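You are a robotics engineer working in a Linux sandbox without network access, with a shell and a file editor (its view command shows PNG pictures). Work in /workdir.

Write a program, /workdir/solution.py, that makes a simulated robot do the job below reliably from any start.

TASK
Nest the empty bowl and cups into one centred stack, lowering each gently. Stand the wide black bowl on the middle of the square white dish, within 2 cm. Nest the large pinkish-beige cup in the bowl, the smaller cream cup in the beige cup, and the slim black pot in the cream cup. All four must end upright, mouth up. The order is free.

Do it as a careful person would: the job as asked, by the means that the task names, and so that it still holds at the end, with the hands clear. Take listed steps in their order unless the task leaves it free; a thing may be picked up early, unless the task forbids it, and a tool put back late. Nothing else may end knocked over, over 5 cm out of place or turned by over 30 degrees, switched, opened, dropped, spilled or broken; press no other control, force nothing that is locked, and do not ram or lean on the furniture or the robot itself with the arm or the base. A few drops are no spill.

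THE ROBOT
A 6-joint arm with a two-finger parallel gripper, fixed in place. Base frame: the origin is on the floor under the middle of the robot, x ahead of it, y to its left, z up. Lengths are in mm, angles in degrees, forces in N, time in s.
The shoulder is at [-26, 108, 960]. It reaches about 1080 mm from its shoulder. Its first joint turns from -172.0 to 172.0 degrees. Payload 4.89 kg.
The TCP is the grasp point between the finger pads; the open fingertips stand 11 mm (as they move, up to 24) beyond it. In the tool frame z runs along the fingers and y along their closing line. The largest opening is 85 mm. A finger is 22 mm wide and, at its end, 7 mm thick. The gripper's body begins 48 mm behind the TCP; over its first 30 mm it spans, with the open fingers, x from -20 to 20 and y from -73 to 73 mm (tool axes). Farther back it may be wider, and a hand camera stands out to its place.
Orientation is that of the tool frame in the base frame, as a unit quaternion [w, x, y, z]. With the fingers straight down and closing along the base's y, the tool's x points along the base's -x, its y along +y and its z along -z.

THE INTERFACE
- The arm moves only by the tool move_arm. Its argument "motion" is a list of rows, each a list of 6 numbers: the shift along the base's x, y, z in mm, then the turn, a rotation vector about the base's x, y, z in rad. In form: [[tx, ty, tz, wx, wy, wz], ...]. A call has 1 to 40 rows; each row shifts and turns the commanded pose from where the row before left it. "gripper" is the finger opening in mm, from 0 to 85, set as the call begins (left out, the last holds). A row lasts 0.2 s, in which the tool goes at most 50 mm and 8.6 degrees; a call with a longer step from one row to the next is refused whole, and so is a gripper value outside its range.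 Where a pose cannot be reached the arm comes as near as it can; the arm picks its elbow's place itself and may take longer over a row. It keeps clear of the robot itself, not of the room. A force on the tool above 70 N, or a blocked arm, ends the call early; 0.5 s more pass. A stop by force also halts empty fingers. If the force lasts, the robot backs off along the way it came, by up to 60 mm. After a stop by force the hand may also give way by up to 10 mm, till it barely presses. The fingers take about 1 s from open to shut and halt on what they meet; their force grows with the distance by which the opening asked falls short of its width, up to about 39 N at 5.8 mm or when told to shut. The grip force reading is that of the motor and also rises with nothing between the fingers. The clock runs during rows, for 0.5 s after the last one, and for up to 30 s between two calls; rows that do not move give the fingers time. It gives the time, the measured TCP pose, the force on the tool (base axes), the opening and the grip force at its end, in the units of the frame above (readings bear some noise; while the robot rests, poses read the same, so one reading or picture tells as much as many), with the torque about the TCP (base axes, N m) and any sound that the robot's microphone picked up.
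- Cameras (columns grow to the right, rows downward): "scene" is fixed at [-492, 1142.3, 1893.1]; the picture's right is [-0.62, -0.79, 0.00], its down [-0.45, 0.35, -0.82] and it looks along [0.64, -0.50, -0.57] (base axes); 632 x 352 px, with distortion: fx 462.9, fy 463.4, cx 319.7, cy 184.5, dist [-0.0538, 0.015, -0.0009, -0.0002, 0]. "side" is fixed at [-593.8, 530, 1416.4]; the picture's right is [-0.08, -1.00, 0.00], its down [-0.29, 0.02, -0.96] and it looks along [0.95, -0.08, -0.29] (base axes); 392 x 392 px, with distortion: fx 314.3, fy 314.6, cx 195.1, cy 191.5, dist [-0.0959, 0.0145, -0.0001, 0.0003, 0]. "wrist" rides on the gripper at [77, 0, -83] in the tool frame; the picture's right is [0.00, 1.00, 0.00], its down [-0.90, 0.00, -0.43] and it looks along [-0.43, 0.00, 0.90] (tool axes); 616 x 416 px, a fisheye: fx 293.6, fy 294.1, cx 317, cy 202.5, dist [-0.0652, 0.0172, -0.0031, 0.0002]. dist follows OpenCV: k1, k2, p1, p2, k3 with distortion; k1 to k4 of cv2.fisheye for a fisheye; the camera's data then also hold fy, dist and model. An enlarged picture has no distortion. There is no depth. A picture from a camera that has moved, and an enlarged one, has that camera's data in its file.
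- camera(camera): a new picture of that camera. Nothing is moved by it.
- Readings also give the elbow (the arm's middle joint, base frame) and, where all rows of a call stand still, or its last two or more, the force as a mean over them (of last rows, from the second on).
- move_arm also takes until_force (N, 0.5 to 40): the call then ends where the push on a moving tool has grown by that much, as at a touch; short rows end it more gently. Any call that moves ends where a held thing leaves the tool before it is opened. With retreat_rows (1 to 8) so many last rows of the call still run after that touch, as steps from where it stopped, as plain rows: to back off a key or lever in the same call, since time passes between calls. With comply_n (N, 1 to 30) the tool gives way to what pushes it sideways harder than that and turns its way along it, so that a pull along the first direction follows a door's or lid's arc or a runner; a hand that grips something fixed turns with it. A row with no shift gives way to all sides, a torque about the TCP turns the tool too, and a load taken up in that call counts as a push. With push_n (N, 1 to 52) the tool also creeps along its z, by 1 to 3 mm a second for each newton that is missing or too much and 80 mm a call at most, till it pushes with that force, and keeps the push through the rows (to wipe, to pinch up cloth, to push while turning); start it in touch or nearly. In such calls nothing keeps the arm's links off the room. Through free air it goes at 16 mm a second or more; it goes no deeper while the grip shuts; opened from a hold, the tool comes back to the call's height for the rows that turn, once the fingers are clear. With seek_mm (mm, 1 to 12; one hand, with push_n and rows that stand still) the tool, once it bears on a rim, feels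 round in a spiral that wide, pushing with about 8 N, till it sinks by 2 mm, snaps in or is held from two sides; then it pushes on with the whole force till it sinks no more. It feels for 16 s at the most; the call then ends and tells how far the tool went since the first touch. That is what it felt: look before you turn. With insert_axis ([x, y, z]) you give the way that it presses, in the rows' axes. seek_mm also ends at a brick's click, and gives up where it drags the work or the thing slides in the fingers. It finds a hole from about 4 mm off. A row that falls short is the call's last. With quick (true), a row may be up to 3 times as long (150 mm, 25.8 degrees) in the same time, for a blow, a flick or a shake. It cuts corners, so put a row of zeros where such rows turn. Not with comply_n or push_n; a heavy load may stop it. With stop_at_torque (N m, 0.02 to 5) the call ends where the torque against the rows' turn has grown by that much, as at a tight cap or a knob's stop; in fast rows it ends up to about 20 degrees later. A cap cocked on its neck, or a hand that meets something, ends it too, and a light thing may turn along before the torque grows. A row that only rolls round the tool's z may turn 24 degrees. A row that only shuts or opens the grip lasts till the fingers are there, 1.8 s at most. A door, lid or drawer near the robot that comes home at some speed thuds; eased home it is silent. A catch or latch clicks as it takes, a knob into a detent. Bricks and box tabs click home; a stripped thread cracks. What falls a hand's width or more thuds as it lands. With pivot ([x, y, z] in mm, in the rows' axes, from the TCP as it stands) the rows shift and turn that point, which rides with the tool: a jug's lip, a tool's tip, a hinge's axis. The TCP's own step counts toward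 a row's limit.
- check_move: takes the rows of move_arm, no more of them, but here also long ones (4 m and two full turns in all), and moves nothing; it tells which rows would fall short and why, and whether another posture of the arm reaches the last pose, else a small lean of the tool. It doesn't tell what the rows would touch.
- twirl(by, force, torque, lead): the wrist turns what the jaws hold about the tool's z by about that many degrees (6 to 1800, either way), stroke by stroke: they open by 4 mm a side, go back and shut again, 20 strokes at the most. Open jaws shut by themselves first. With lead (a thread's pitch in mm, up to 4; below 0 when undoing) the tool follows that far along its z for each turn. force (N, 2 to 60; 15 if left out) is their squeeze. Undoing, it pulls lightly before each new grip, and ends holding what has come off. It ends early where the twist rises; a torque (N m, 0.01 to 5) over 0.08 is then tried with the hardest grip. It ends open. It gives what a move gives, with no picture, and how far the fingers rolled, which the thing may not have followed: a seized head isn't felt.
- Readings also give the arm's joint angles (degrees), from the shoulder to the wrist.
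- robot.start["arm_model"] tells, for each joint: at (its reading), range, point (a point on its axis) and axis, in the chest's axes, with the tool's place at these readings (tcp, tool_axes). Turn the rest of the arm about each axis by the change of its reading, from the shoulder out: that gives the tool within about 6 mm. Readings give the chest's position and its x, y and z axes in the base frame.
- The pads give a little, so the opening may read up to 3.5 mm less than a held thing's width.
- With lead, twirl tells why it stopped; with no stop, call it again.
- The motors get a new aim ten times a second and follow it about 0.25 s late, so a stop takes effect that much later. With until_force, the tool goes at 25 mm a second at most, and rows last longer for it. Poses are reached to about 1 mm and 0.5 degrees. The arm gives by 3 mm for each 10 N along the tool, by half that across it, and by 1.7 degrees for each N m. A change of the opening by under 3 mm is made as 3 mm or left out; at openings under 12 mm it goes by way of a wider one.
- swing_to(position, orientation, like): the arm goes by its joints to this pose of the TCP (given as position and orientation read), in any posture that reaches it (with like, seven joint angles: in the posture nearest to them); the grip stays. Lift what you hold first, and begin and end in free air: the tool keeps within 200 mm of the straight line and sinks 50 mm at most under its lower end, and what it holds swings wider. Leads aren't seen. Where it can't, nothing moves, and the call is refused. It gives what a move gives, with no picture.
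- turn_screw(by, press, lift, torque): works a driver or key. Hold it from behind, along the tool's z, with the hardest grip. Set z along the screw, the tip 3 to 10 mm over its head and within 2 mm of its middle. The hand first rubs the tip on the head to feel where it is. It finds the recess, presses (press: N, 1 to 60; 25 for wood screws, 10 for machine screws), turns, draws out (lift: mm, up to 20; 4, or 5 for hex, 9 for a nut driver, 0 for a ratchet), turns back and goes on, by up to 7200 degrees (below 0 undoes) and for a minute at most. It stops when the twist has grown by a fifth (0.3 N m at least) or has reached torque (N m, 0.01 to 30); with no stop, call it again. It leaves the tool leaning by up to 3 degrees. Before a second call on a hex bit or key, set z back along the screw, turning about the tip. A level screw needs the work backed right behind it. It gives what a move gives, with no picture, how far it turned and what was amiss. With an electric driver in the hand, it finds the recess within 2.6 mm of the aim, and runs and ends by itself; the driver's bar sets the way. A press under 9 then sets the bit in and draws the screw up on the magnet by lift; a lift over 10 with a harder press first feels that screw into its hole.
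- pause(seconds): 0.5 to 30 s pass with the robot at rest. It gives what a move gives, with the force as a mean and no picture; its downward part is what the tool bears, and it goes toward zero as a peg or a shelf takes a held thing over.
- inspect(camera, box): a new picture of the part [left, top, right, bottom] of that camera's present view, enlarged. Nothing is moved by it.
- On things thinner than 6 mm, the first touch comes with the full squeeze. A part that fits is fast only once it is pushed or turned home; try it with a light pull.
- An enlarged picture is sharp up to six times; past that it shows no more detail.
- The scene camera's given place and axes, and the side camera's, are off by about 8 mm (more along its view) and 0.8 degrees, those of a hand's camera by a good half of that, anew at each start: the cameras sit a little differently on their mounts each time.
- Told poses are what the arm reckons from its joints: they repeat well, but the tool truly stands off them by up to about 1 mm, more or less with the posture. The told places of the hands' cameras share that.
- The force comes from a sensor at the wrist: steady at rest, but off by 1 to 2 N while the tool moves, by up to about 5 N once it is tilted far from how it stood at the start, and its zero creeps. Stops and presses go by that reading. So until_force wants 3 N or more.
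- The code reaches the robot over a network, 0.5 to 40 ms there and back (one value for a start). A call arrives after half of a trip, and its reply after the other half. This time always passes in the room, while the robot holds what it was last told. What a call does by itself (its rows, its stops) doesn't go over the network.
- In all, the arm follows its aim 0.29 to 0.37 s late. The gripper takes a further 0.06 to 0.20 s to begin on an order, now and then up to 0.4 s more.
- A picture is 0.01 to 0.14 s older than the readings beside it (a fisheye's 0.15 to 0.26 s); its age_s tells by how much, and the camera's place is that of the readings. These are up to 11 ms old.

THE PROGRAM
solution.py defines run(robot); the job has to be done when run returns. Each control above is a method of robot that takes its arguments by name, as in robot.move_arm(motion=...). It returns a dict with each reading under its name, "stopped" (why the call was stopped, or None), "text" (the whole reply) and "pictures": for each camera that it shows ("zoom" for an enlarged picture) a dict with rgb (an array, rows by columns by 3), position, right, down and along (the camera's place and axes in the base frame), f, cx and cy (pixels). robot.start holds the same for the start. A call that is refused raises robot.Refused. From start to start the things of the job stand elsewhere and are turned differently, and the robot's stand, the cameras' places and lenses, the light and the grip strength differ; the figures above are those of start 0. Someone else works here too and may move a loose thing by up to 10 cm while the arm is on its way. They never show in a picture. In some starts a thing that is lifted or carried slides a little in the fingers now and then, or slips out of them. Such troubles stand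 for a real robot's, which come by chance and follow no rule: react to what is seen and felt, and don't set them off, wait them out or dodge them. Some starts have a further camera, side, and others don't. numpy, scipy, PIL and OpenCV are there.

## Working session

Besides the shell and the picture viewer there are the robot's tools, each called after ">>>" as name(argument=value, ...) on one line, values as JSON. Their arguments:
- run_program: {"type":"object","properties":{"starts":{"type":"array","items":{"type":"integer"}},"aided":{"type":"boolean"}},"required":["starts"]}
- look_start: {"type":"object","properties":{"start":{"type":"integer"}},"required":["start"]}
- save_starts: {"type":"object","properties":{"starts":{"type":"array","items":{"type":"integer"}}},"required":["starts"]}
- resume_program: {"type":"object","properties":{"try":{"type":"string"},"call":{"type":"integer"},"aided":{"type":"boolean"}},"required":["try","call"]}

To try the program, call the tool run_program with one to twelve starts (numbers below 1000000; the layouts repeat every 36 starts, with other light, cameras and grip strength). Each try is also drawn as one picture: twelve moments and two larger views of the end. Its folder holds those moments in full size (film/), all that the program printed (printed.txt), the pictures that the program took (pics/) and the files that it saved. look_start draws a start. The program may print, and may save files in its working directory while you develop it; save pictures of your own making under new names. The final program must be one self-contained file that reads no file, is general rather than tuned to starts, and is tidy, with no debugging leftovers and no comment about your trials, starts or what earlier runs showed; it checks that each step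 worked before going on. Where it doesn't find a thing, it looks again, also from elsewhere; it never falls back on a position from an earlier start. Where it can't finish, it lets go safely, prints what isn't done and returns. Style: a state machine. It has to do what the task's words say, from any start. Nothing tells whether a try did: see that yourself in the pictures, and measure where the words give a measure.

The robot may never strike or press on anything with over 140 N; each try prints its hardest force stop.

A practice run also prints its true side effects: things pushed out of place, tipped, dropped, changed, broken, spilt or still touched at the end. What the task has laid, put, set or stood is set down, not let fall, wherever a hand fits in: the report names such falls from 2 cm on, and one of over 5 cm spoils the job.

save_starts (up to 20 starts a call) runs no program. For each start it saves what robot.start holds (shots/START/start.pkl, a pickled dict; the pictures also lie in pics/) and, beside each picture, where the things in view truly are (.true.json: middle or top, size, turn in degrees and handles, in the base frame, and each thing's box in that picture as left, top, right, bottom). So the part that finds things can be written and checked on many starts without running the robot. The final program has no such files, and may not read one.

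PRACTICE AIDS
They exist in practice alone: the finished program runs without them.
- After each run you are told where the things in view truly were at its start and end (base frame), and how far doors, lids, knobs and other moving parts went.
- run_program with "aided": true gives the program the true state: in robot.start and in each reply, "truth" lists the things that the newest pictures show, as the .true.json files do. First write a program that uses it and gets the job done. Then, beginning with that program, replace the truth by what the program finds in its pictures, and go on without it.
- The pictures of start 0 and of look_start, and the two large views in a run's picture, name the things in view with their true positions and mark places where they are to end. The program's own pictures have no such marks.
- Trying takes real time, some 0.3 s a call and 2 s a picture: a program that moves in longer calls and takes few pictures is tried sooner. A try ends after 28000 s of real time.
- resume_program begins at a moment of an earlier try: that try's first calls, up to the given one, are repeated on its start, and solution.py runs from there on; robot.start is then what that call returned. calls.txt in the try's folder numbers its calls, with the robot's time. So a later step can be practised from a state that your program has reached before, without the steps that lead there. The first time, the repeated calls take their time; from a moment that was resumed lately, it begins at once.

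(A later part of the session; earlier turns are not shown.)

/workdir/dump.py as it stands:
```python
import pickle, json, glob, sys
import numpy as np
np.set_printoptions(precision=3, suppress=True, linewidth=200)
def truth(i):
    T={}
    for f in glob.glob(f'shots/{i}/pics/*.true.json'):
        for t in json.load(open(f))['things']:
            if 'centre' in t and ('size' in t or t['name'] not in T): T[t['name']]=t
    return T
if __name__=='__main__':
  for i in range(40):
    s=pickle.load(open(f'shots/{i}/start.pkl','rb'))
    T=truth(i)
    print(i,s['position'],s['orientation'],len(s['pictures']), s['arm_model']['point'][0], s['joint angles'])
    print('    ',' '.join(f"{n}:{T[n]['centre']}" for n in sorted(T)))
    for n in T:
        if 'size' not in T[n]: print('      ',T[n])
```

View /workdir/m_scene.png

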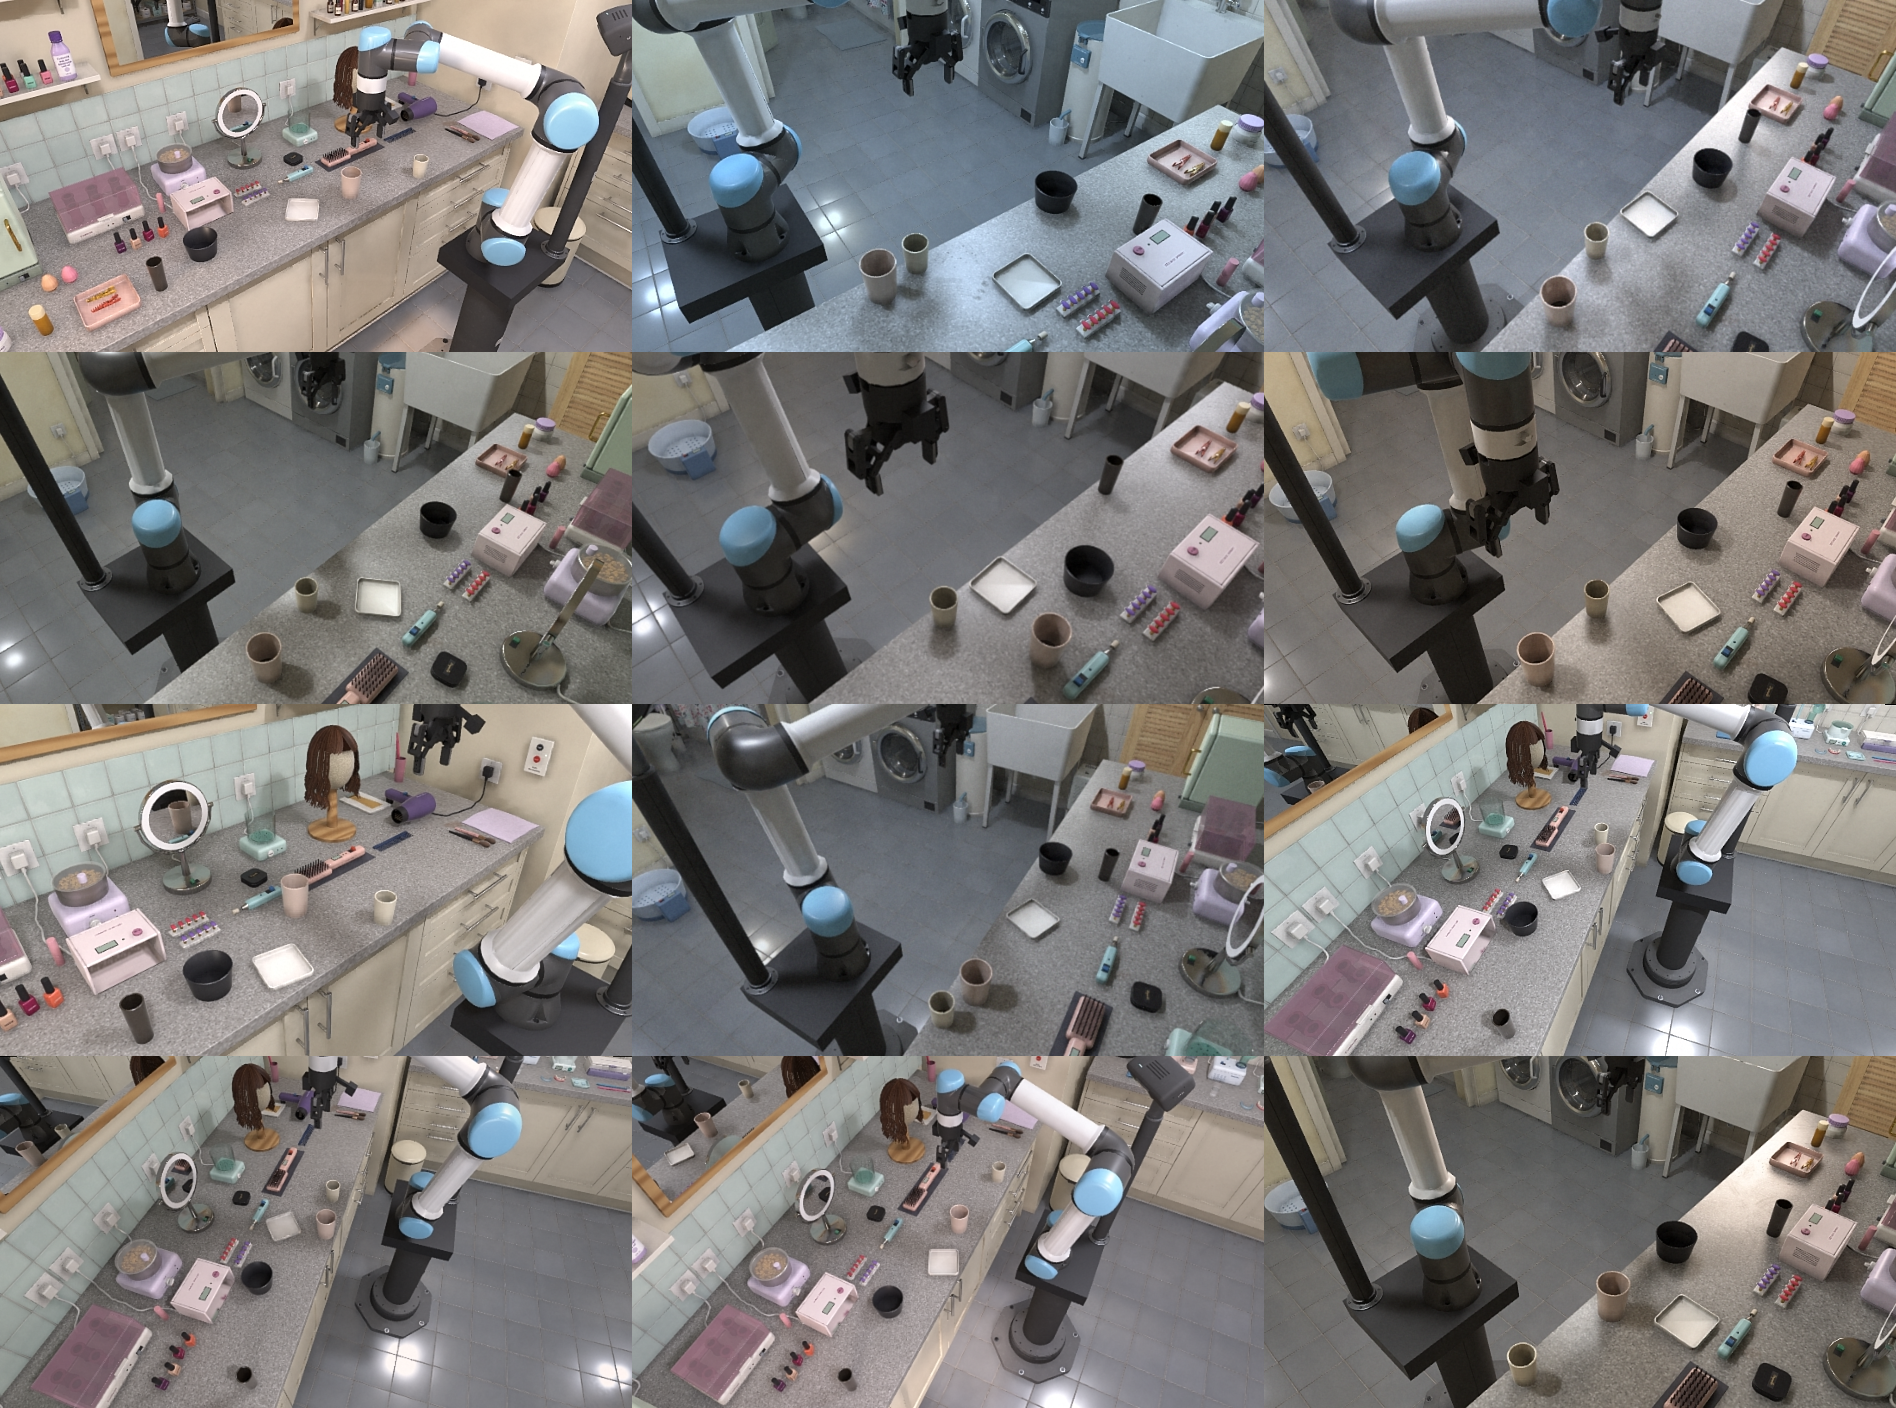

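View /workdir/m_wrist.png

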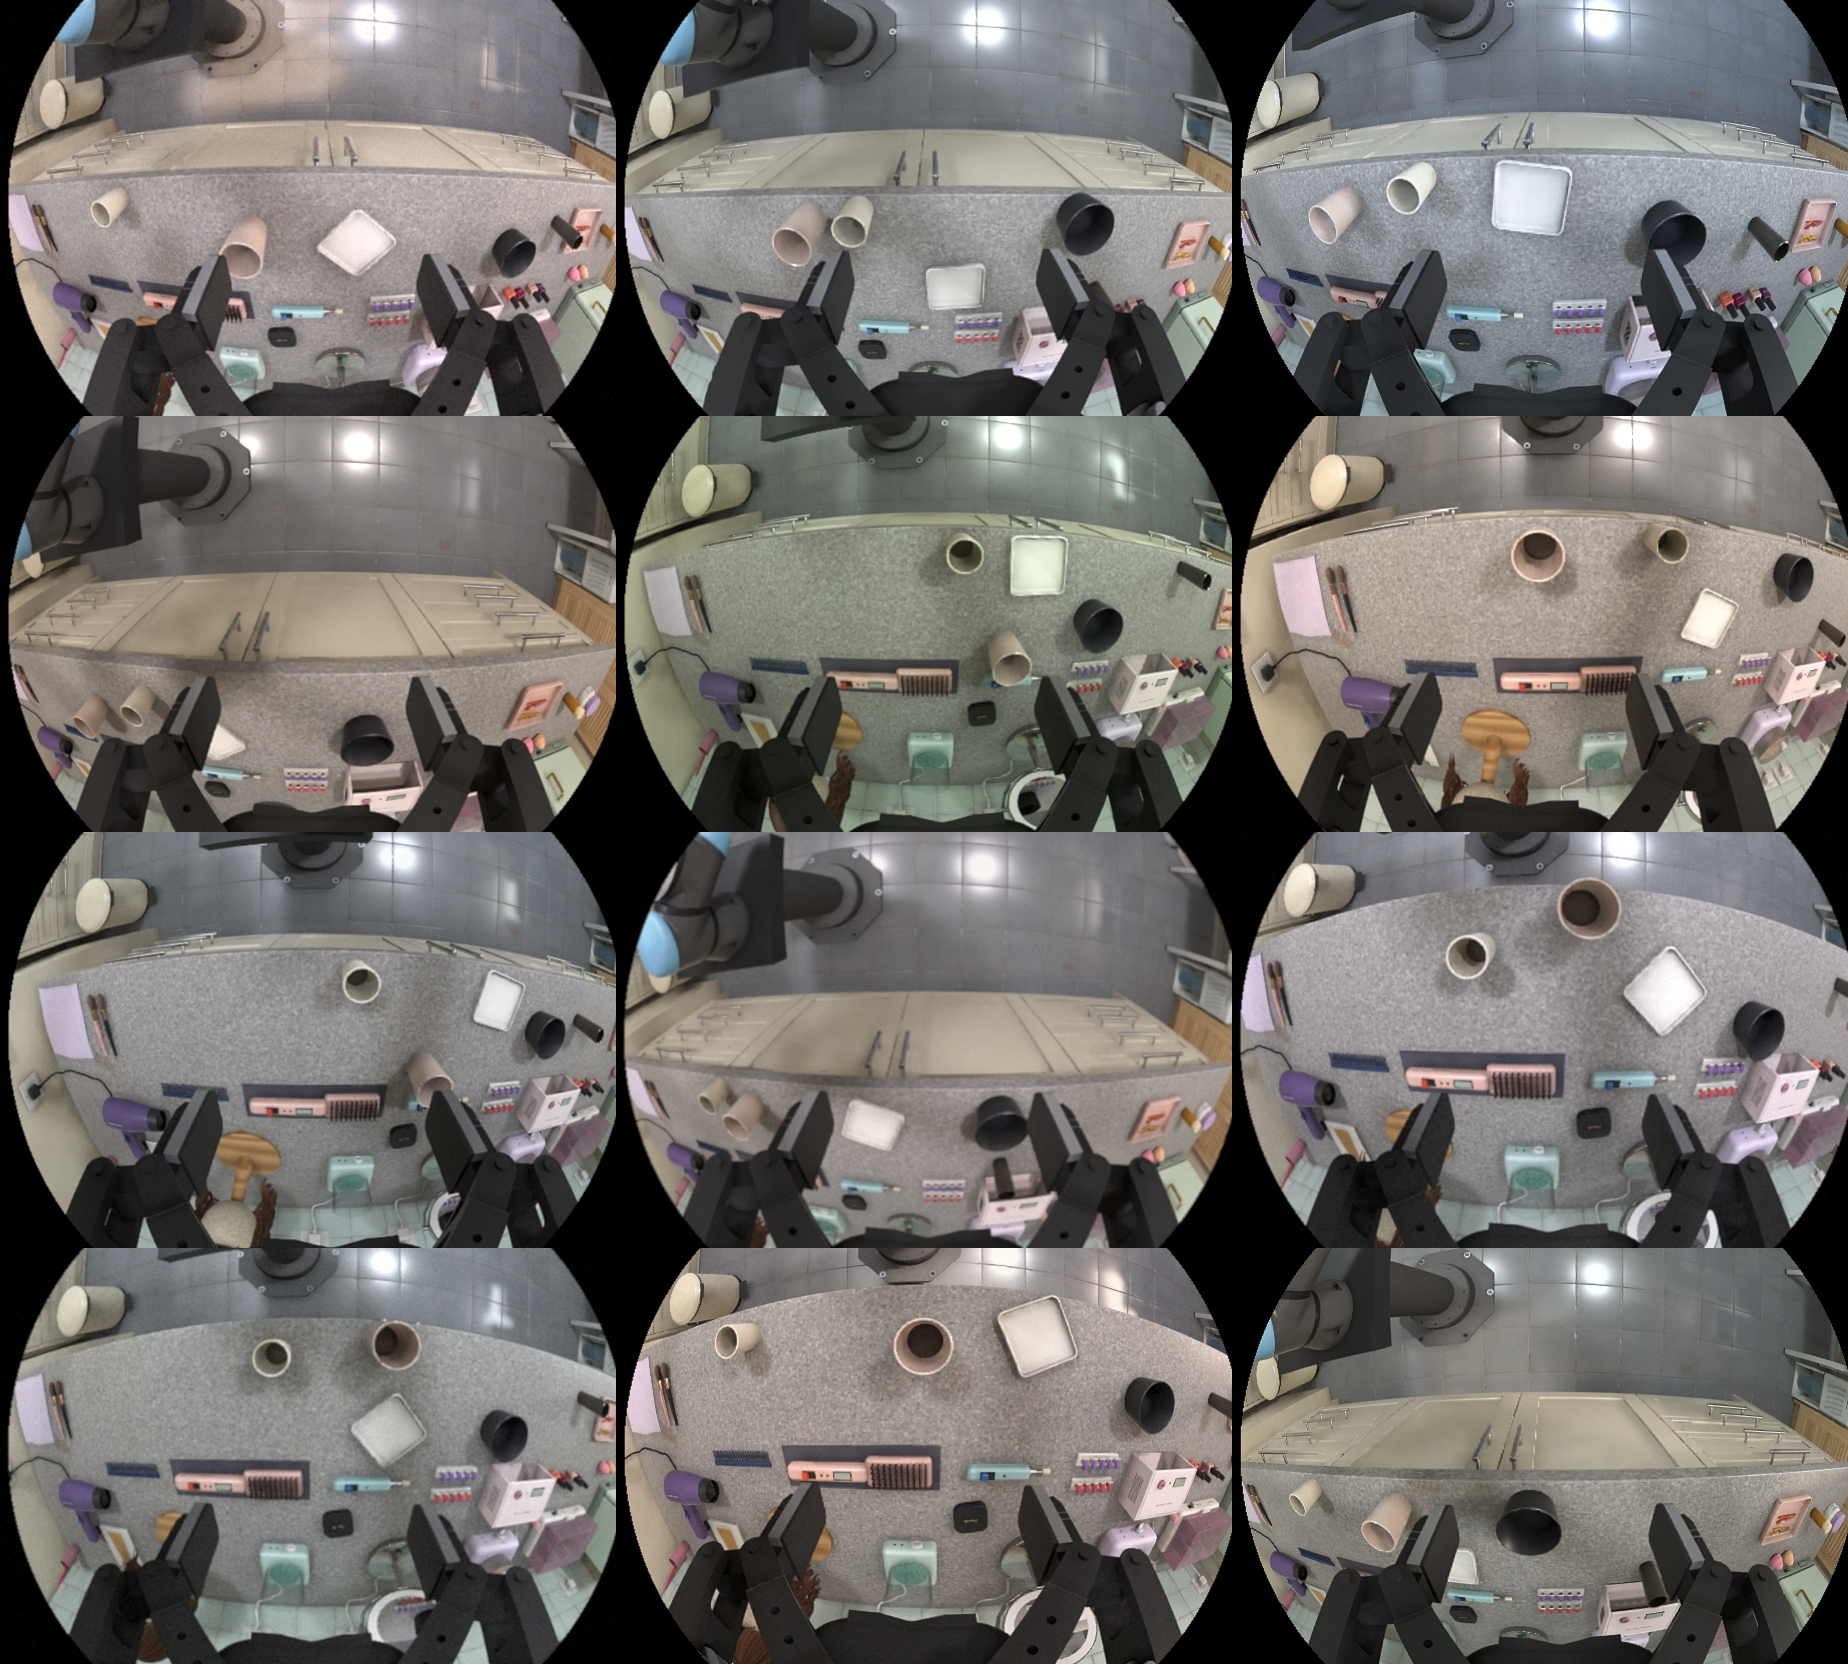

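```bash
cd /workdir; python3 - <<'E'
import cv2, numpy as np
for cam in ['scene']:
  ims=[cv2.imread(f'/workdir/shots/{i}/pics/000_{cam}.png') for i in range(12,36)]
  ims=[cv2.resize(im,(474,264),interpolation=cv2.INTER_AREA) for im in ims]
  for k,im in enumerate(ims): cv2.putText(im,str(k+12),(5,20),0,0.7,(0,255,255),2)
  cv2.imwrite(f'/workdir/m_{cam}.png',np.vstack([np.hstack(ims[k*4:k*4+4]) for k in range(6)]))
ims=[cv2.imread(f'/workdir/shots/18/pics/000_{c}.png') for c in ['scene','wrist','side']]
ims=[cv2.resize(im,(int(im.shape[1]*480/im.shape[0]),480)) for im in ims]
cv2.imwrite('m_18.png',np.hstack(ims))
import pickle
from dump import truth
for i in range(40):
    s=pickle.load(open(f'shots/{i}/start.pkl','rb'))
    T=truth(i)
    p=s['pictures']
    print(i,[ (T[n]['size'],T[n]['foot_top_z']) for n in ['tint bowl','brush cup','dosing cup','brush pot','pill dish']]==[([104.0, 99.0, 60.0],[880,940]),([72.0, 68.0, 95.0],[880,975]),([56.0, 53.0, 75.0],[880,955]),([44.0, 42.0, 100.0],[880,980]),([110.0, 110.0, 14.0],[880,894])], p['scene']['position'],p['scene']['f'],p['side']['position'],p['wrist']['f'],p['wrist']['cx'],p['wrist']['cy'], np.round(p['wrist']['position']-s['position'],1))
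E
```

```text
0 True [-492.  1142.3 1893.1] 462.9 [-593.8  530.  1416.4] 293.6 317.0 202.5 [-78.1  -0.2  83.3]
1 True [ 975.2  -43.9 1671.1] 462.9 [ 138.8 1223.9 1225.4] 293.6 317.0 202.5 [-78.   -0.5  83.4]
2 True [ 791.3 -282.8 1730.9] 429.5 [-363.4 1331.5 1378.5] 293.6 317.0 202.5 [-77.8  -0.3  83.6]
3 True [ 900.6 -288.6 1733.5] 422.9 [-439.7  889.9 1381. ] 293.6 317.0 202.5 [-77.8  -0.1  83.6]
4 True [ 795.  -102.2 1716.9] 462.9 [  51.8 1212.8 1229.4] 293.6 317.0 202.5 [-77.9  -0.3  83.3]
5 True [ 864.8 -319.1 1727.6] 455.6 [ -64.2 1086.4 1412.7] 293.6 317.0 202.5 [-77.9  -0.6  83.5]
6 True [-142.   824.9 1609.4] 450.0 [ 850.6 -426.8 1356.2] 293.6 317.0 202.5 [-78.1  -0.3  83.1]
7 True [ 652.3 -404.7 1693.2] 390.7 [ 279.9 1115.9 1324.7] 293.6 317.0 202.5 [-77.7  -0.3  83.4]
8 True [ 143.5 1059.3 1754.2] 327.2 [-795.7  720.8 1595.3] 293.6 317.0 202.5 [-78.   -0.5  83.3]
9 True [ 179.6  942.2 1849.8] 319.3 [ 718.6 -505.5 1301.9] 293.6 317.0 202.5 [-77.8  -0.5  83.5]
10 True [   2.3 1037.7 2214.2] 427.9 [   9.8 1199.3 1420.7] 293.6 317.0 202.5 [-79.5  -0.5  82.5]
11 True [ 823.4 -375.8 1697.8] 455.6 [-385.4  674.7 1374.9] 293.6 317.0 202.5 [-78.    0.1  83.8]
12 True [ 897.1   66.4 1713.4] 462.9 [ 396.3 -394.  1259.4] 293.6 317.0 202.5 [-78.1   0.   83.5]
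13 True [ 916.7  -92.5 1583.5] 414.2 [ 313.8 1280.1 1398.2] 293.6 317.0 202.5 [-77.8  -0.4  83.6]
14 True [-390.9  881.6 1637.3] 448.6 [ 388.6 -591.7 1523.1] 293.6 317.0 202.5 [-78.   -0.4  83.5]
15 True [ 752.7 -247.7 1885.9] 367.1 [ -17.3 1112.3 1498.5] 293.6 317.0 202.5 [-78.3  -0.3  83.2]
16 True [ 875.3 -134.  1764.7] 462.9 [-410.6 1622.4 1748.7] 293.6 317.0 202.5 [-78.   -0.7  83.5]
17 True [-744.  1254.4 1967.9] 462.9 [  38.8 1148.7 1382.9] 293.6 317.0 202.5 [-78.1  -0.4  83.2]
18 True [ 199.2 -886.4 2226.9] 452.5 [ 307.3  908.3 1267.9] 293.6 317.0 202.5 [-77.7  -0.9  83.3]
19 True [ 556.  -414.8 1684. ] 395.3 [ 156.8 1306.2 1318. ] 293.6 317.0 202.5 [-77.9  -0.3  83.4]
20 True [-277.7  760.1 1729.8] 462.9 [-532.6 1672.  1672. ] 293.6 317.0 202.5 [-80.1  -0.4  82.5]
21 True [-498.   543.9 1877.3] 462.9 [ 337.8 -470.6 1425.8] 293.6 317.0 202.5 [-78.   -0.7  83.3]
22 True [-238.8  697.3 1689.8] 462.9 [ 828.7 -618.7 1287.6] 293.6 317.0 202.5 [-78.1  -0.3  83.3]
23 True [ 299.7 -446.  1571.2] 408.2 [-484.4  628.2 1259.9] 293.6 317.0 202.5 [-78.   -0.3  83.4]
24 True [ 428.9 -364.6 1672. ] 369.0 [-351.6  761.8 1438.9] 293.6 317.0 202.5 [-78.   -0.2  83.6]
25 True [ 765.4 -355.6 1680.3] 362.8 [-435.5  809.2 1299.2] 293.6 317.0 202.5 [-77.8  -0.3  83.3]
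26 True [ 673.6  819.7 1867. ] 268.0 [-513.1 1210.1 1311. ] 293.6 317.0 202.5 [-78.2  -0.5  83.4]
27 True [ 902.9  618.2 1809.2] 308.4 [-341.4  563.2 1266.1] 293.6 317.0 202.5 [-78.   -0.3  83.5]
28 True [ 362.3 1026.4 1769.5] 317.7 [-412.3 1276.5 1473.2] 293.6 317.0 202.5 [-78.   -0.4  83.1]
29 True [ 705.  -417.9 1821.3] 371.7 [ 127.1 1274.1 1431. ] 293.6 317.0 202.5 [-78.3  -0.3  83.6]
30 True [ 675.8 1014.8 1674.4] 291.9 [ 153.6 1120.8 1378.5] 293.6 317.0 202.5 [-78.    0.   83.4]
31 True [ 138.3  724.4 1888.3] 349.6 [-139.5 1363.3 1463.5] 293.6 317.0 202.5 [-78.1  -0.3  83.5]
32 True [ 173.5  950.8 2106.7] 413.3 [ 932.7 -540.5 1261.9] 293.6 317.0 202.5 [-78.1  -0.4  83.4]
33 True [-431.4  633.4 1911.6] 462.9 [  56.7 1092.  1238.3] 293.6 317.0 202.5 [-78.   -0.3  83.3]
34 True [ 789.1 -208.7 1857.8] 356.3 [-478.7 1308.2 1304.5] 293.6 317.0 202.5 [-78.1  -0.3  83.4]
35 True [ -85.2 1052.7 1587.7] 407.9 [ 742.4 1263.6 1300.6] 293.6 317.0 202.5 [-78.1  -0.3  83.2]
36 True [-525.4 1145.2 1849.8] 462.9 [  72.4 1690.9 1578.3] 293.6 317.0 202.5 [-78.3  -0.5  83. ]
37 True [ 440.7 -403.4 1528.1] 416.7 [ 141.1 1206.7 1311.7] 293.6 317.0 202.5 [-78.   -0.4  83.5]
38 True [-193.   691.6 1721.2] 462.9 [ -31.5 1144.8 1310.8] 293.6 317.0 202.5 [-78.   -0.3  83.5]
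39 True [-300.3  821.5 1631.5] 458.8 [ 865.6 -534.7 1339.8] 293.6 317.0 202.5 [-78.1  -0.6  83.5]
```

View /workdir/m_scene.png

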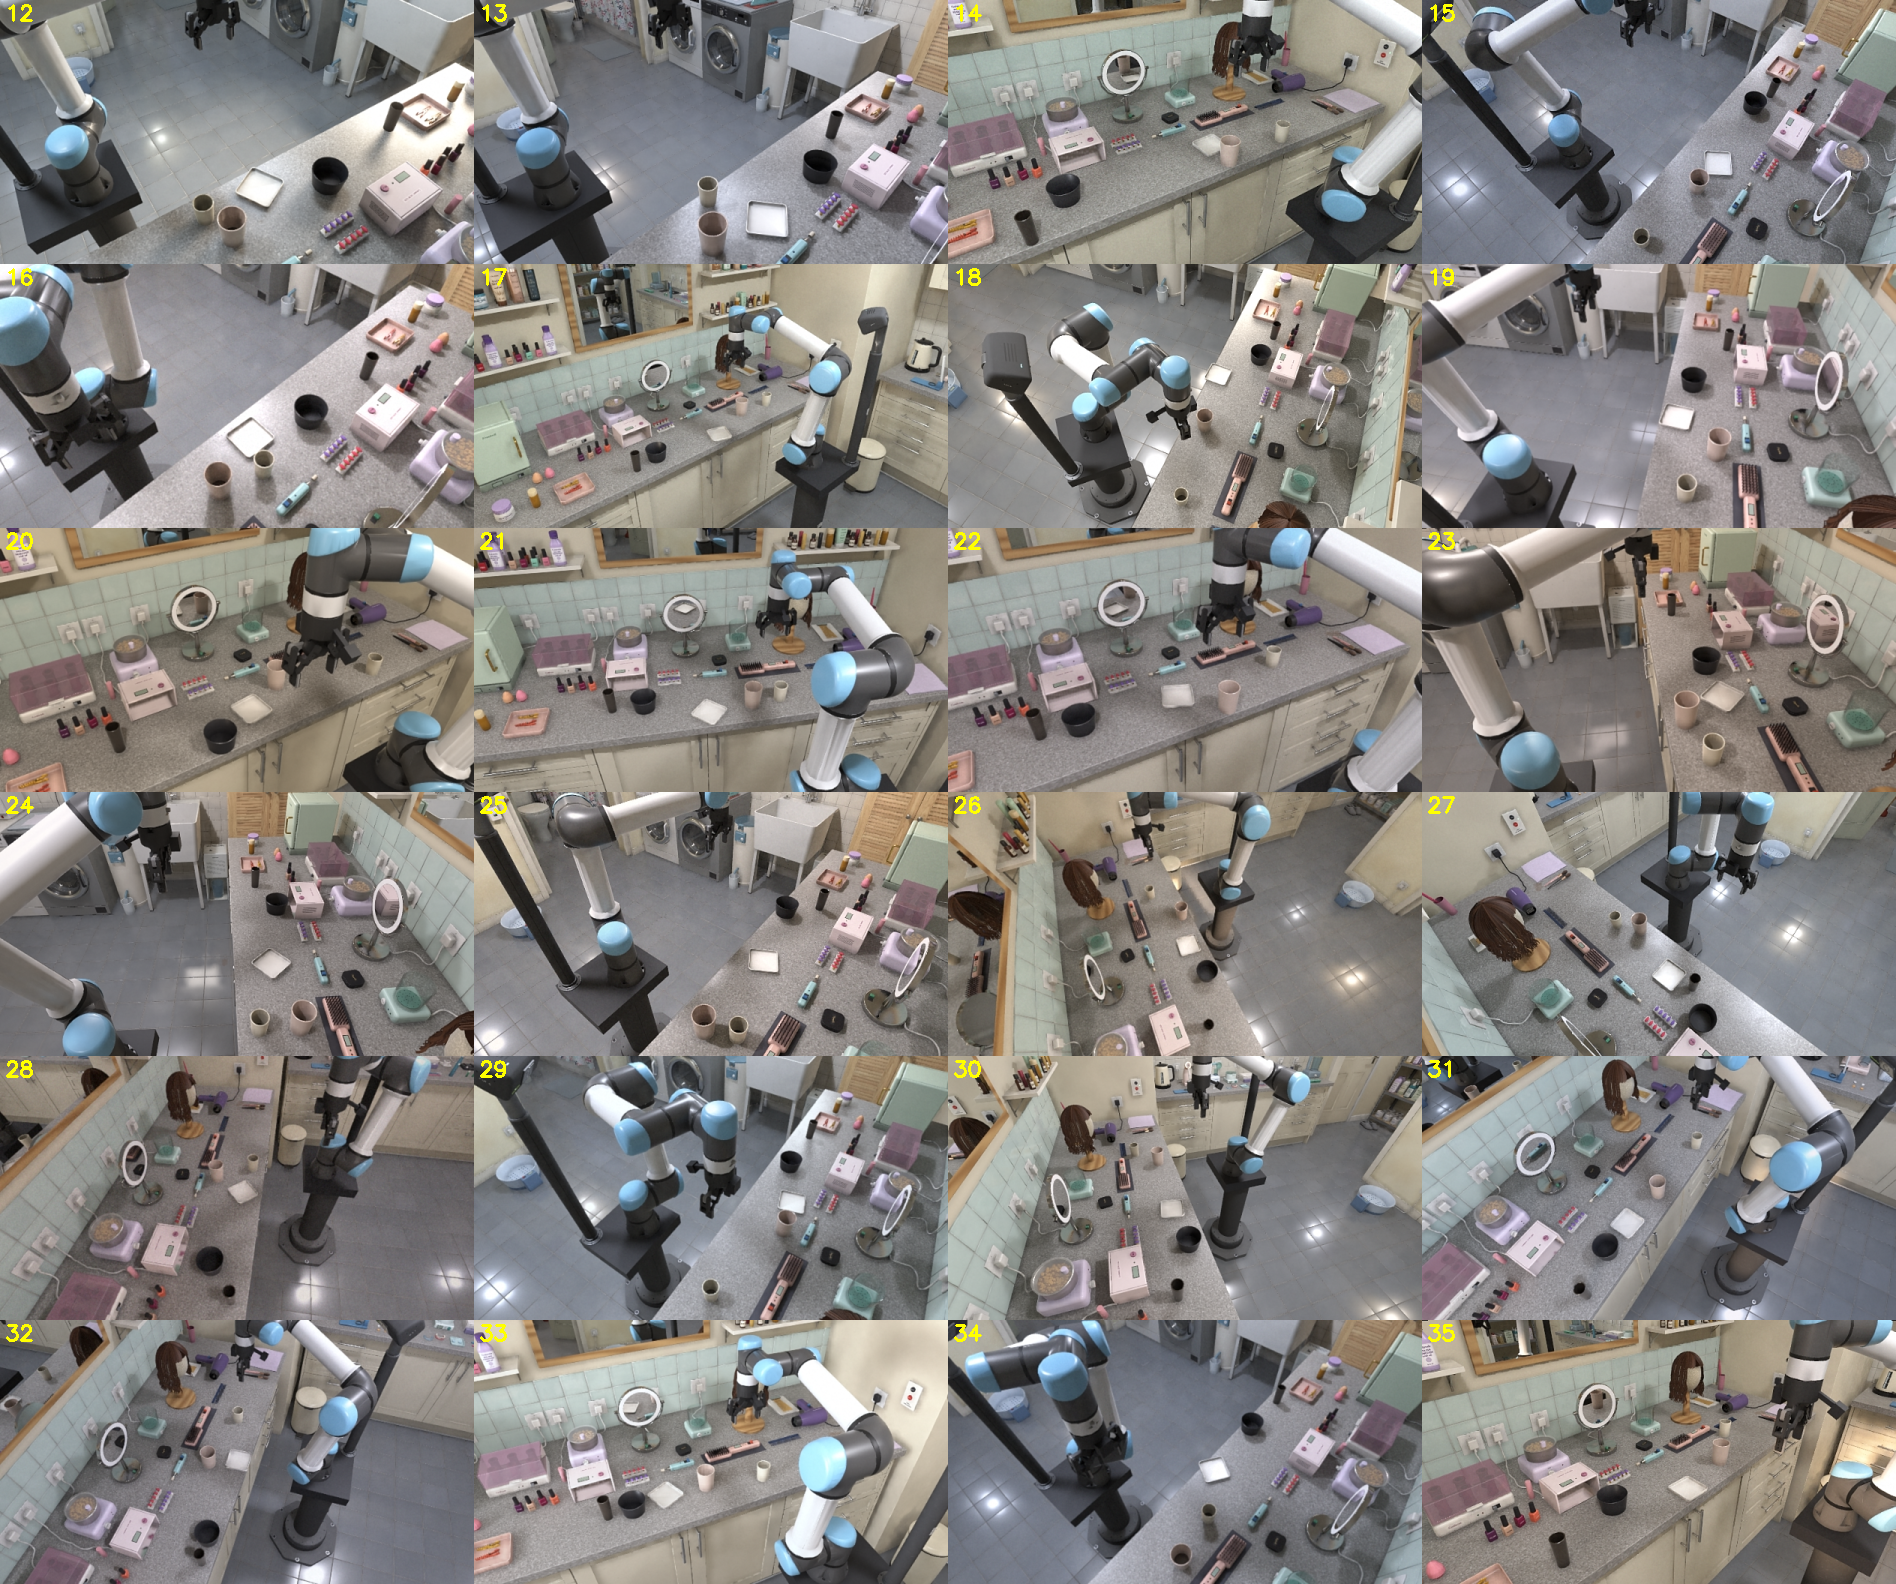

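View /workdir/m_18.png

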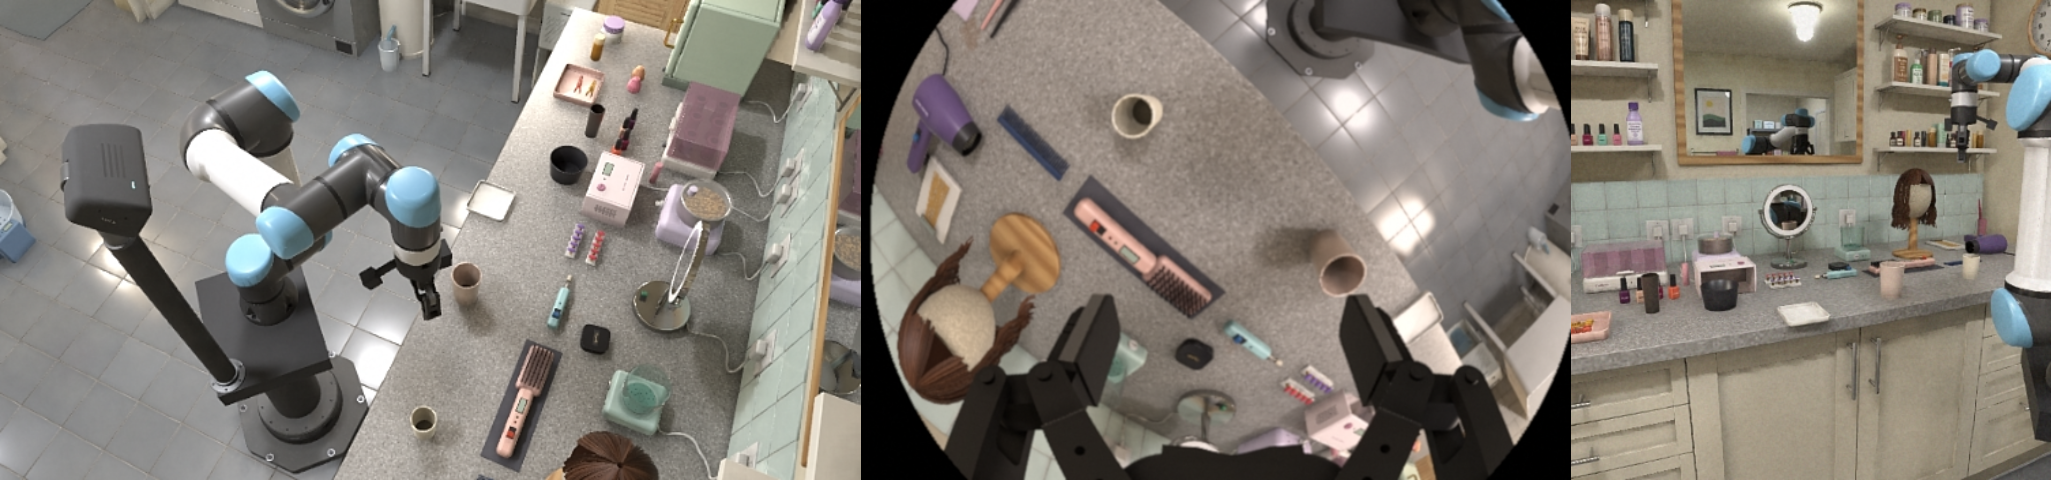

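```bash
mkdir -p /workdir/dev; cd /workdir; cat > dev/base.py <<'E'
import numpy as np, cv2, pickle, time, os
from scipy.spatial.transform import Rotation as Rot
np.set_printoptions(precision=2, suppress=True, linewidth=200)
DOWN=np.diag([-1.,1,-1])
def pose_R(yaw=0,pitch=0,roll=0):
    return Rot.from_euler('z',yaw,degrees=True).as_matrix()@DOWN@Rot.from_euler('yx',[pitch,roll],degrees=True).as_matrix()
class Arm:
    def __init__(s,robot):
        s.r=robot; s.last=robot.start; s.n=0; s.truth={}; s.note(robot.start); s.log=[]
    def note(s,r):
        if 'position' in r: s.last=r
        tr=r.get('truth')
        if tr:
            if isinstance(tr,dict): tr=tr.get('things',tr)
            for t in tr:
                if 'centre' in t and 'size' in t: s.truth[t['name']]=t
        return r
    @property
    def p(s): return np.array(s.last['position'],float)
    @property
    def R(s):
        w,x,y,z=s.last['orientation']; return Rot.from_quat([x,y,z,w]).as_matrix()
    def go(s,p,R=None,step=35,turn=7,hold=1,**kw):
        d=np.array(p,float)-s.p
        w=np.zeros(3) if R is None else Rot.from_matrix(R@s.R.T).as_rotvec()
        n=max(1,int(np.ceil(max(np.linalg.norm(d)/step,np.degrees(np.linalg.norm(w))/turn))))
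        rows=[list(map(float,np.r_[d,w]/n))]*n+[[0.]*6]*hold
        while rows:
            r=s.note(s.r.move_arm(motion=rows[:40],**kw)); rows=rows[40:]
            if r['stopped']: break
        return r
    def grip(s,g,n=3):
        return s.note(s.r.move_arm(motion=[[0.]*6]*n,gripper=float(g)))
    def say(s,tag):
        r=s.last; print(tag,'t',r['time'],'p',r['position'],'F',r['contact_force'],'T',r['torque'],'open',r['opening'],'gf',r['gripper_force'],'stop',r['stopped'])
    def save(s,name,pic):
        pickle.dump(dict(pic=pic,p=s.p,R=s.R,opening=s.last['opening'],truth=dict(s.truth)),open(name+'.pkl','wb'))
        cv2.imwrite(name+'.png',pic['rgb'][...,::-1])
    def shot(s,name,cam='wrist'):
        r=s.note(s.r.camera(camera=cam)); s.save(name,r['pictures'][cam]); return r['pictures'][cam]
    def zoom(s,name,cam,P,half):
        pic=s.r.start['pictures'][cam] if cam!='wrist' else s.r.camera(camera='wrist')['pictures']['wrist']
        u,v=project(pic,np.array([P],float))[0]
        h=half*pic['f']/np.linalg.norm(np.array(P)-pic['position'])
        H,W=pic['rgb'].shape[:2]
        r=s.note(s.r.inspect(camera=cam,box=[int(max(0,u-h)),int(max(0,v-h)),int(min(W,u+h)),int(min(H,v+h))]))
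        s.save(name,r['pictures']['zoom']); return r['pictures']['zoom']
def project(pic,P):
    M=np.array([pic['right'],pic['down'],pic['along']],float)
    c=(P-pic['position'])@M.T
    f=pic['f']; fy=pic.get('fy',f); m=pic.get('model')
    if m=='fisheye':
        r=np.hypot(c[...,0],c[...,1])+1e-9; th=np.arctan2(r,c[...,2]); k=pic['dist']; t2=th*th
        td=th*(1+t2*(k[0]+t2*(k[1]+t2*(k[2]+t2*k[3]))))
        x=c[...,0]*td/r; y=c[...,1]*td/r
    else:
        x=c[...,0]/c[...,2]; y=c[...,1]/c[...,2]
        if m=='radial':
            k1,k2,p1,p2,k3=pic['dist']; r2=x*x+y*y; g=1+r2*(k1+r2*(k2+r2*k3))
            x,y=x*g+2*p1*x*y+p2*(r2+2*x*x),y*g+p1*(r2+2*y*y)+2*p2*x*y
    return np.stack([f*x+pic['cx'],fy*y+pic['cy']],-1)
E
cat > dev/e1.py <<'E'
def run(robot):
    a=Arm(robot)
    print(os.getcwd(), robot.start.get('truth'))
    T={k:np.array(v['centre']) for k,v in a.truth.items()}
    for k,nm in [('brush cup','beige'),('dosing cup','cream'),('tint bowl','bowl'),('brush pot','pot'),('pill dish','dish')]:
        z=a.zoom('z_side_'+nm,'side',T[k],80)
    print({k:(v if k!='rgb' else v.shape) for k,v in z.items()})
    # cream cup
    c=T['dosing cup']
    t=time.time()
    r=a.go([c[0],c[1],1060],pose_R(0)); a.say('over'); print(time.time()-t, r.keys(), list(r['pictures'])); print(r['text'])
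    a.shot('cream_over')
    z=a.zoom('z_cream_over','wrist',[c[0],c[1],955],60)
    print({k:(v if k!='rgb' else v.shape) for k,v in z.items()})
    a.zoom('z_open','side',a.p+[0,0,30],100)
    a.grip(20); a.say('g20'); a.shot('g20')
    a.zoom('z_g20','side',a.p+[0,0,30],100)
    a.grip(0); a.say('g0'); a.shot('g0')
    a.zoom('z_g0','side',a.p+[0,0,30],100)
    a.grip(20); a.say('g20')
    a.go([c[0],c[1],990],pose_R(0)); a.say('low')
    a.go([c[0],c[1],962],pose_R(0),step=5,until_force=5); a.say('in'); a.shot('cream_in')
    a.zoom('z_in','side',a.p,100)
    for g in [24,27.5,31,34.5,38,41.5,45]:
        a.grip(g); a.say(f'g{g}')
    a.shot('cream_exp'); a.zoom('z_exp','side',a.p,100)
    a.note(robot.pause(seconds=1)); a.say('pause')
    a.go(a.p+[0,0,15],step=4); a.say('lift'); a.note(robot.pause(seconds=1)); a.say('pause')
    a.shot('cream_lift'); a.zoom('z_lift','side',a.p,100); print(a.truth['dosing cup'])
    a.note(robot.pause(seconds=10)); a.say('pause');a.shot('cream_lift2'); print(a.truth['dosing cup'])
    a.go(a.p+[0,0,-18],step=2,until_force=4); a.say('down'); print(a.last['text'])
    a.grip(20); a.say('rel')
    a.go([c[0],c[1],1100],pose_R(0)); a.shot('cream_after'); print(a.truth['dosing cup'])
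    a.grip(85)
    for k,nm in [('brush cup','beige'),('pill dish','dish'),('tint bowl','bowl'),('brush pot','pot')]:
        c=T[k]
        a.go([c[0]+30,c[1],1080],pose_R(0)); a.say(nm); a.shot(nm+'_over')
        a.zoom('z_'+nm+'_over','wrist',[c[0],c[1],930],80)
E
cat dev/base.py dev/e1.py > solution.py
```

```text
(no output)
```

>>> run_program(starts=[0], aided=true)

```text
start 0: the program ran to its end; ended at 58 s after 58 calls; force stops 0; side effects: none; picture: runs/003_start0/film.png
truly, at the start (base frame, mm): tint bowl middle [549.0, 799.0, 910.0], turned 42.0 degrees; pill dish middle [522.0, 438.0, 887.0], turned 49.0 degrees; brush cup middle [497.0, 244.0, 928.0], turned 72.0 degrees; tint bowl top [549.0, 799.0, 885.0], turned 42.0 degrees; dosing cup middle [429.0, -43.0, 918.0], turned 147.0 degrees; brush cup top [497.0, 244.0, 885.0], turned 72.0 degrees; brush pot middle [494.0, 958.0, 930.0], turned -54.0 degrees; dosing cup top [429.0, -43.0, 885.0], turned 147.0 degrees
truly, at the end (base frame, mm): tint bowl middle [549.0, 799.0, 910.0], turned 42.0 degrees; pill dish middle [522.0, 438.0, 887.0], turned 49.0 degrees; brush cup middle [497.0, 244.0, 928.0], turned 72.0 degrees; tint bowl top [549.0, 799.0, 885.0], turned 42.0 degrees; dosing cup middle [429.0, -43.0, 918.0], turned 143.0 degrees; brush cup top [497.0, 244.0, 885.0], turned 72.0 degrees; brush pot middle [494.0, 958.0, 930.0], turned -54.0 degrees; dosing cup top [429.0, -43.0, 885.0], turned 143.0 degrees; nail lamp start button middle [693.0, 665.0, 968.0], slid to -0.0 (shut 0.0, open 3.0); nail lamp middle [723.0, 710.0, 922.0], turned -90.0 degrees; press-on nail holder middle [678.0, 530.0, 894.0], turned -90.0 degrees; nail polish cap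 middle [696.0, 865.0, 936.0], turned -63.0 degrees; press-on nail holder middle [733.0, 530.0, 894.0], turned -90.0 degrees; nail polish bottle middle [696.0, 865.0, 905.0], turned -63.0 degrees; nail polish cap middle [708.0, 910.0, 936.0], turned -72.0 degrees; lipstick cap middle [818.0, 820.0, 930.0], turned -90.0 degrees
truly, parts that move: heated hair brush switch slides from 0 (shut) to 13 (open) mm: -0 at the start, -0 to -0 on the way, -0 at the end; nail buffer switch slides from 0 (shut) to 13 (open) mm: 0 at the start, 0 to 0 on the way, 0 at the end; felt bit turns from 0 (shut) to 360 (open) degrees: -0 at the start, -0 to -0 on the way, -0 at the end; powder compact lid turns from 0 (shut) to 125 (open) degrees: -0 at the start, -0 to -0 on the way, -0 at the end; nail lamp start button slides from 0 (shut) to 3 (open) mm: -0 at the start, -0 to -0 on the way, -0 at the end
op None
g38 t 21.4 p [429.0, -42.8, 962.7] F [0.1, -0.1, 0.4] T [-0.01, 0.0, 0.02] open 34.7 gf 0.1 stop None
g41.5 t 23.4 p [429.0, -42.8, 963.1] F [0.0, 0.0, 0.6] T [-0.03, -0.02, 0.01] open 39.4 gf 0.1 stop None
g45 t 24.7 p [428.9, -42.8, 963.0] F [0.0, 0.3, -0.2] T [-0.04, -0.01, 0.01] open 44.5 gf 0.0 stop None
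pause t 26.3 p [428.9, -42.8, 963.0] F [0.1, -0.1, 0.1] T [0.0, 0.0, 0.01] open 44.5 gf 0.1 stop None
lift t 27.9 p [429.5, -43.4, 977.1] F [0.1, -0.1, -1.0] T [-0.01, 0.01, -0.02] open 44.5 gf 0.1 stop None
pause t 29.4 p [429.4, -43.3, 978.1] F [-0.3, 0.2, -0.9] T [-0.04, -0.05, -0.01] open 44.5 gf 0.1 stop None
{'name': 'dosing cup', 'centre': [429.0, -43.0, 933.0], 'size': [56.0, 53.0, 75.0], 'yaw': 144.0, 'tilt': 0, 'foot_top_z': [895.0, 970.0]}
pause t 40.0 p [429.4, -43.3, 978.1] F [-0.2, -0.2, -0.9] T [0.01, -0.03, -0.01] open 44.5 gf 0.0 stop None
{'name': 'dosing cup', 'centre': [429.0, -43.0, 933.0], 'size': [56.0, 53.0, 75.0], 'yaw': 144.0, 'tilt': 0, 'foot_top_z': [895.0, 970.0]}
down t 42.5 p [429.3, -43.5, 962.9] F [-0.3, 0.0, 1.1] T [0.01, -0.07, 0.01] open 44.5 gf 0.1 stop stopped in row 10: the force on the tool changed by as much as was asked; the commanded pose now lies on the row's line, as far along as the tool got
time: 42.5
position: [429.3, -43.5, 962.9]
orientation: [0.001, 0.003, 1.0, 0.0]
contact_force: [-0.3, 0.0, 1.1]
torque: [0.01, -0.07, 0.01]
opening: 44.5
gripper_force: 0.1
joint angles: [-27.8, -14.8, 0.0, 129.9, 115.1, 90.0, -27.4]
elbow: [-32.8, 57.0, 1371.0]
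joints allow a turn about the tool's z of: [200.0, -140.0]
chest position: [0.1, 0.0, 960.0]
chest axes: [[1.0, 0.0, 0.0], [0.0, 1.0, 0.0], [0.0, 0.0, 1.0]]
stopped in row 10: the force on the tool changed by as much as was asked; the commanded pose now lies on the row's line, as far along as the tool got
rel t 44.8 p [429.2, -43.5, 963.3] F [0.0, -0.5, 0.6] T [0.07, 0.0, 0.01] open 20.1 gf 0.0 stop None
{'name': 'dosing cup', 'centre': [429.0, -43.0, 918.0], 'size': [56.0, 53.0, 75.0], 'yaw': 143.0, 'tilt': 0, 'foot_top_z': [880.0, 955.0]}
beige t 51.8 p [527.2, 244.5, 1079.7] F [-0.7, -0.5, -0.2] T [0.09, -0.12, 0.0] open 85.3 gf 0.0 stop None
dish t 54.0 p [551.9, 437.9, 1079.7] F [-0.4, -0.4, -0.3] T [0.06, -0.07, 0.0] open 85.3 gf 0.1 stop None
bowl t 56.6 p [569.9, 673.1, 1078.8] F [0.0, -0.3, -0.2] T [0.04, 0.0, 0.01] open 85.3 gf 0.0 stop None
pot t 57.6 p [568.0, 675.7, 1079.4] F [0.3, 0.0, -0.3] T [0.0, 0.03, 0.01] open 85.3 gf 0.0 stop None
```

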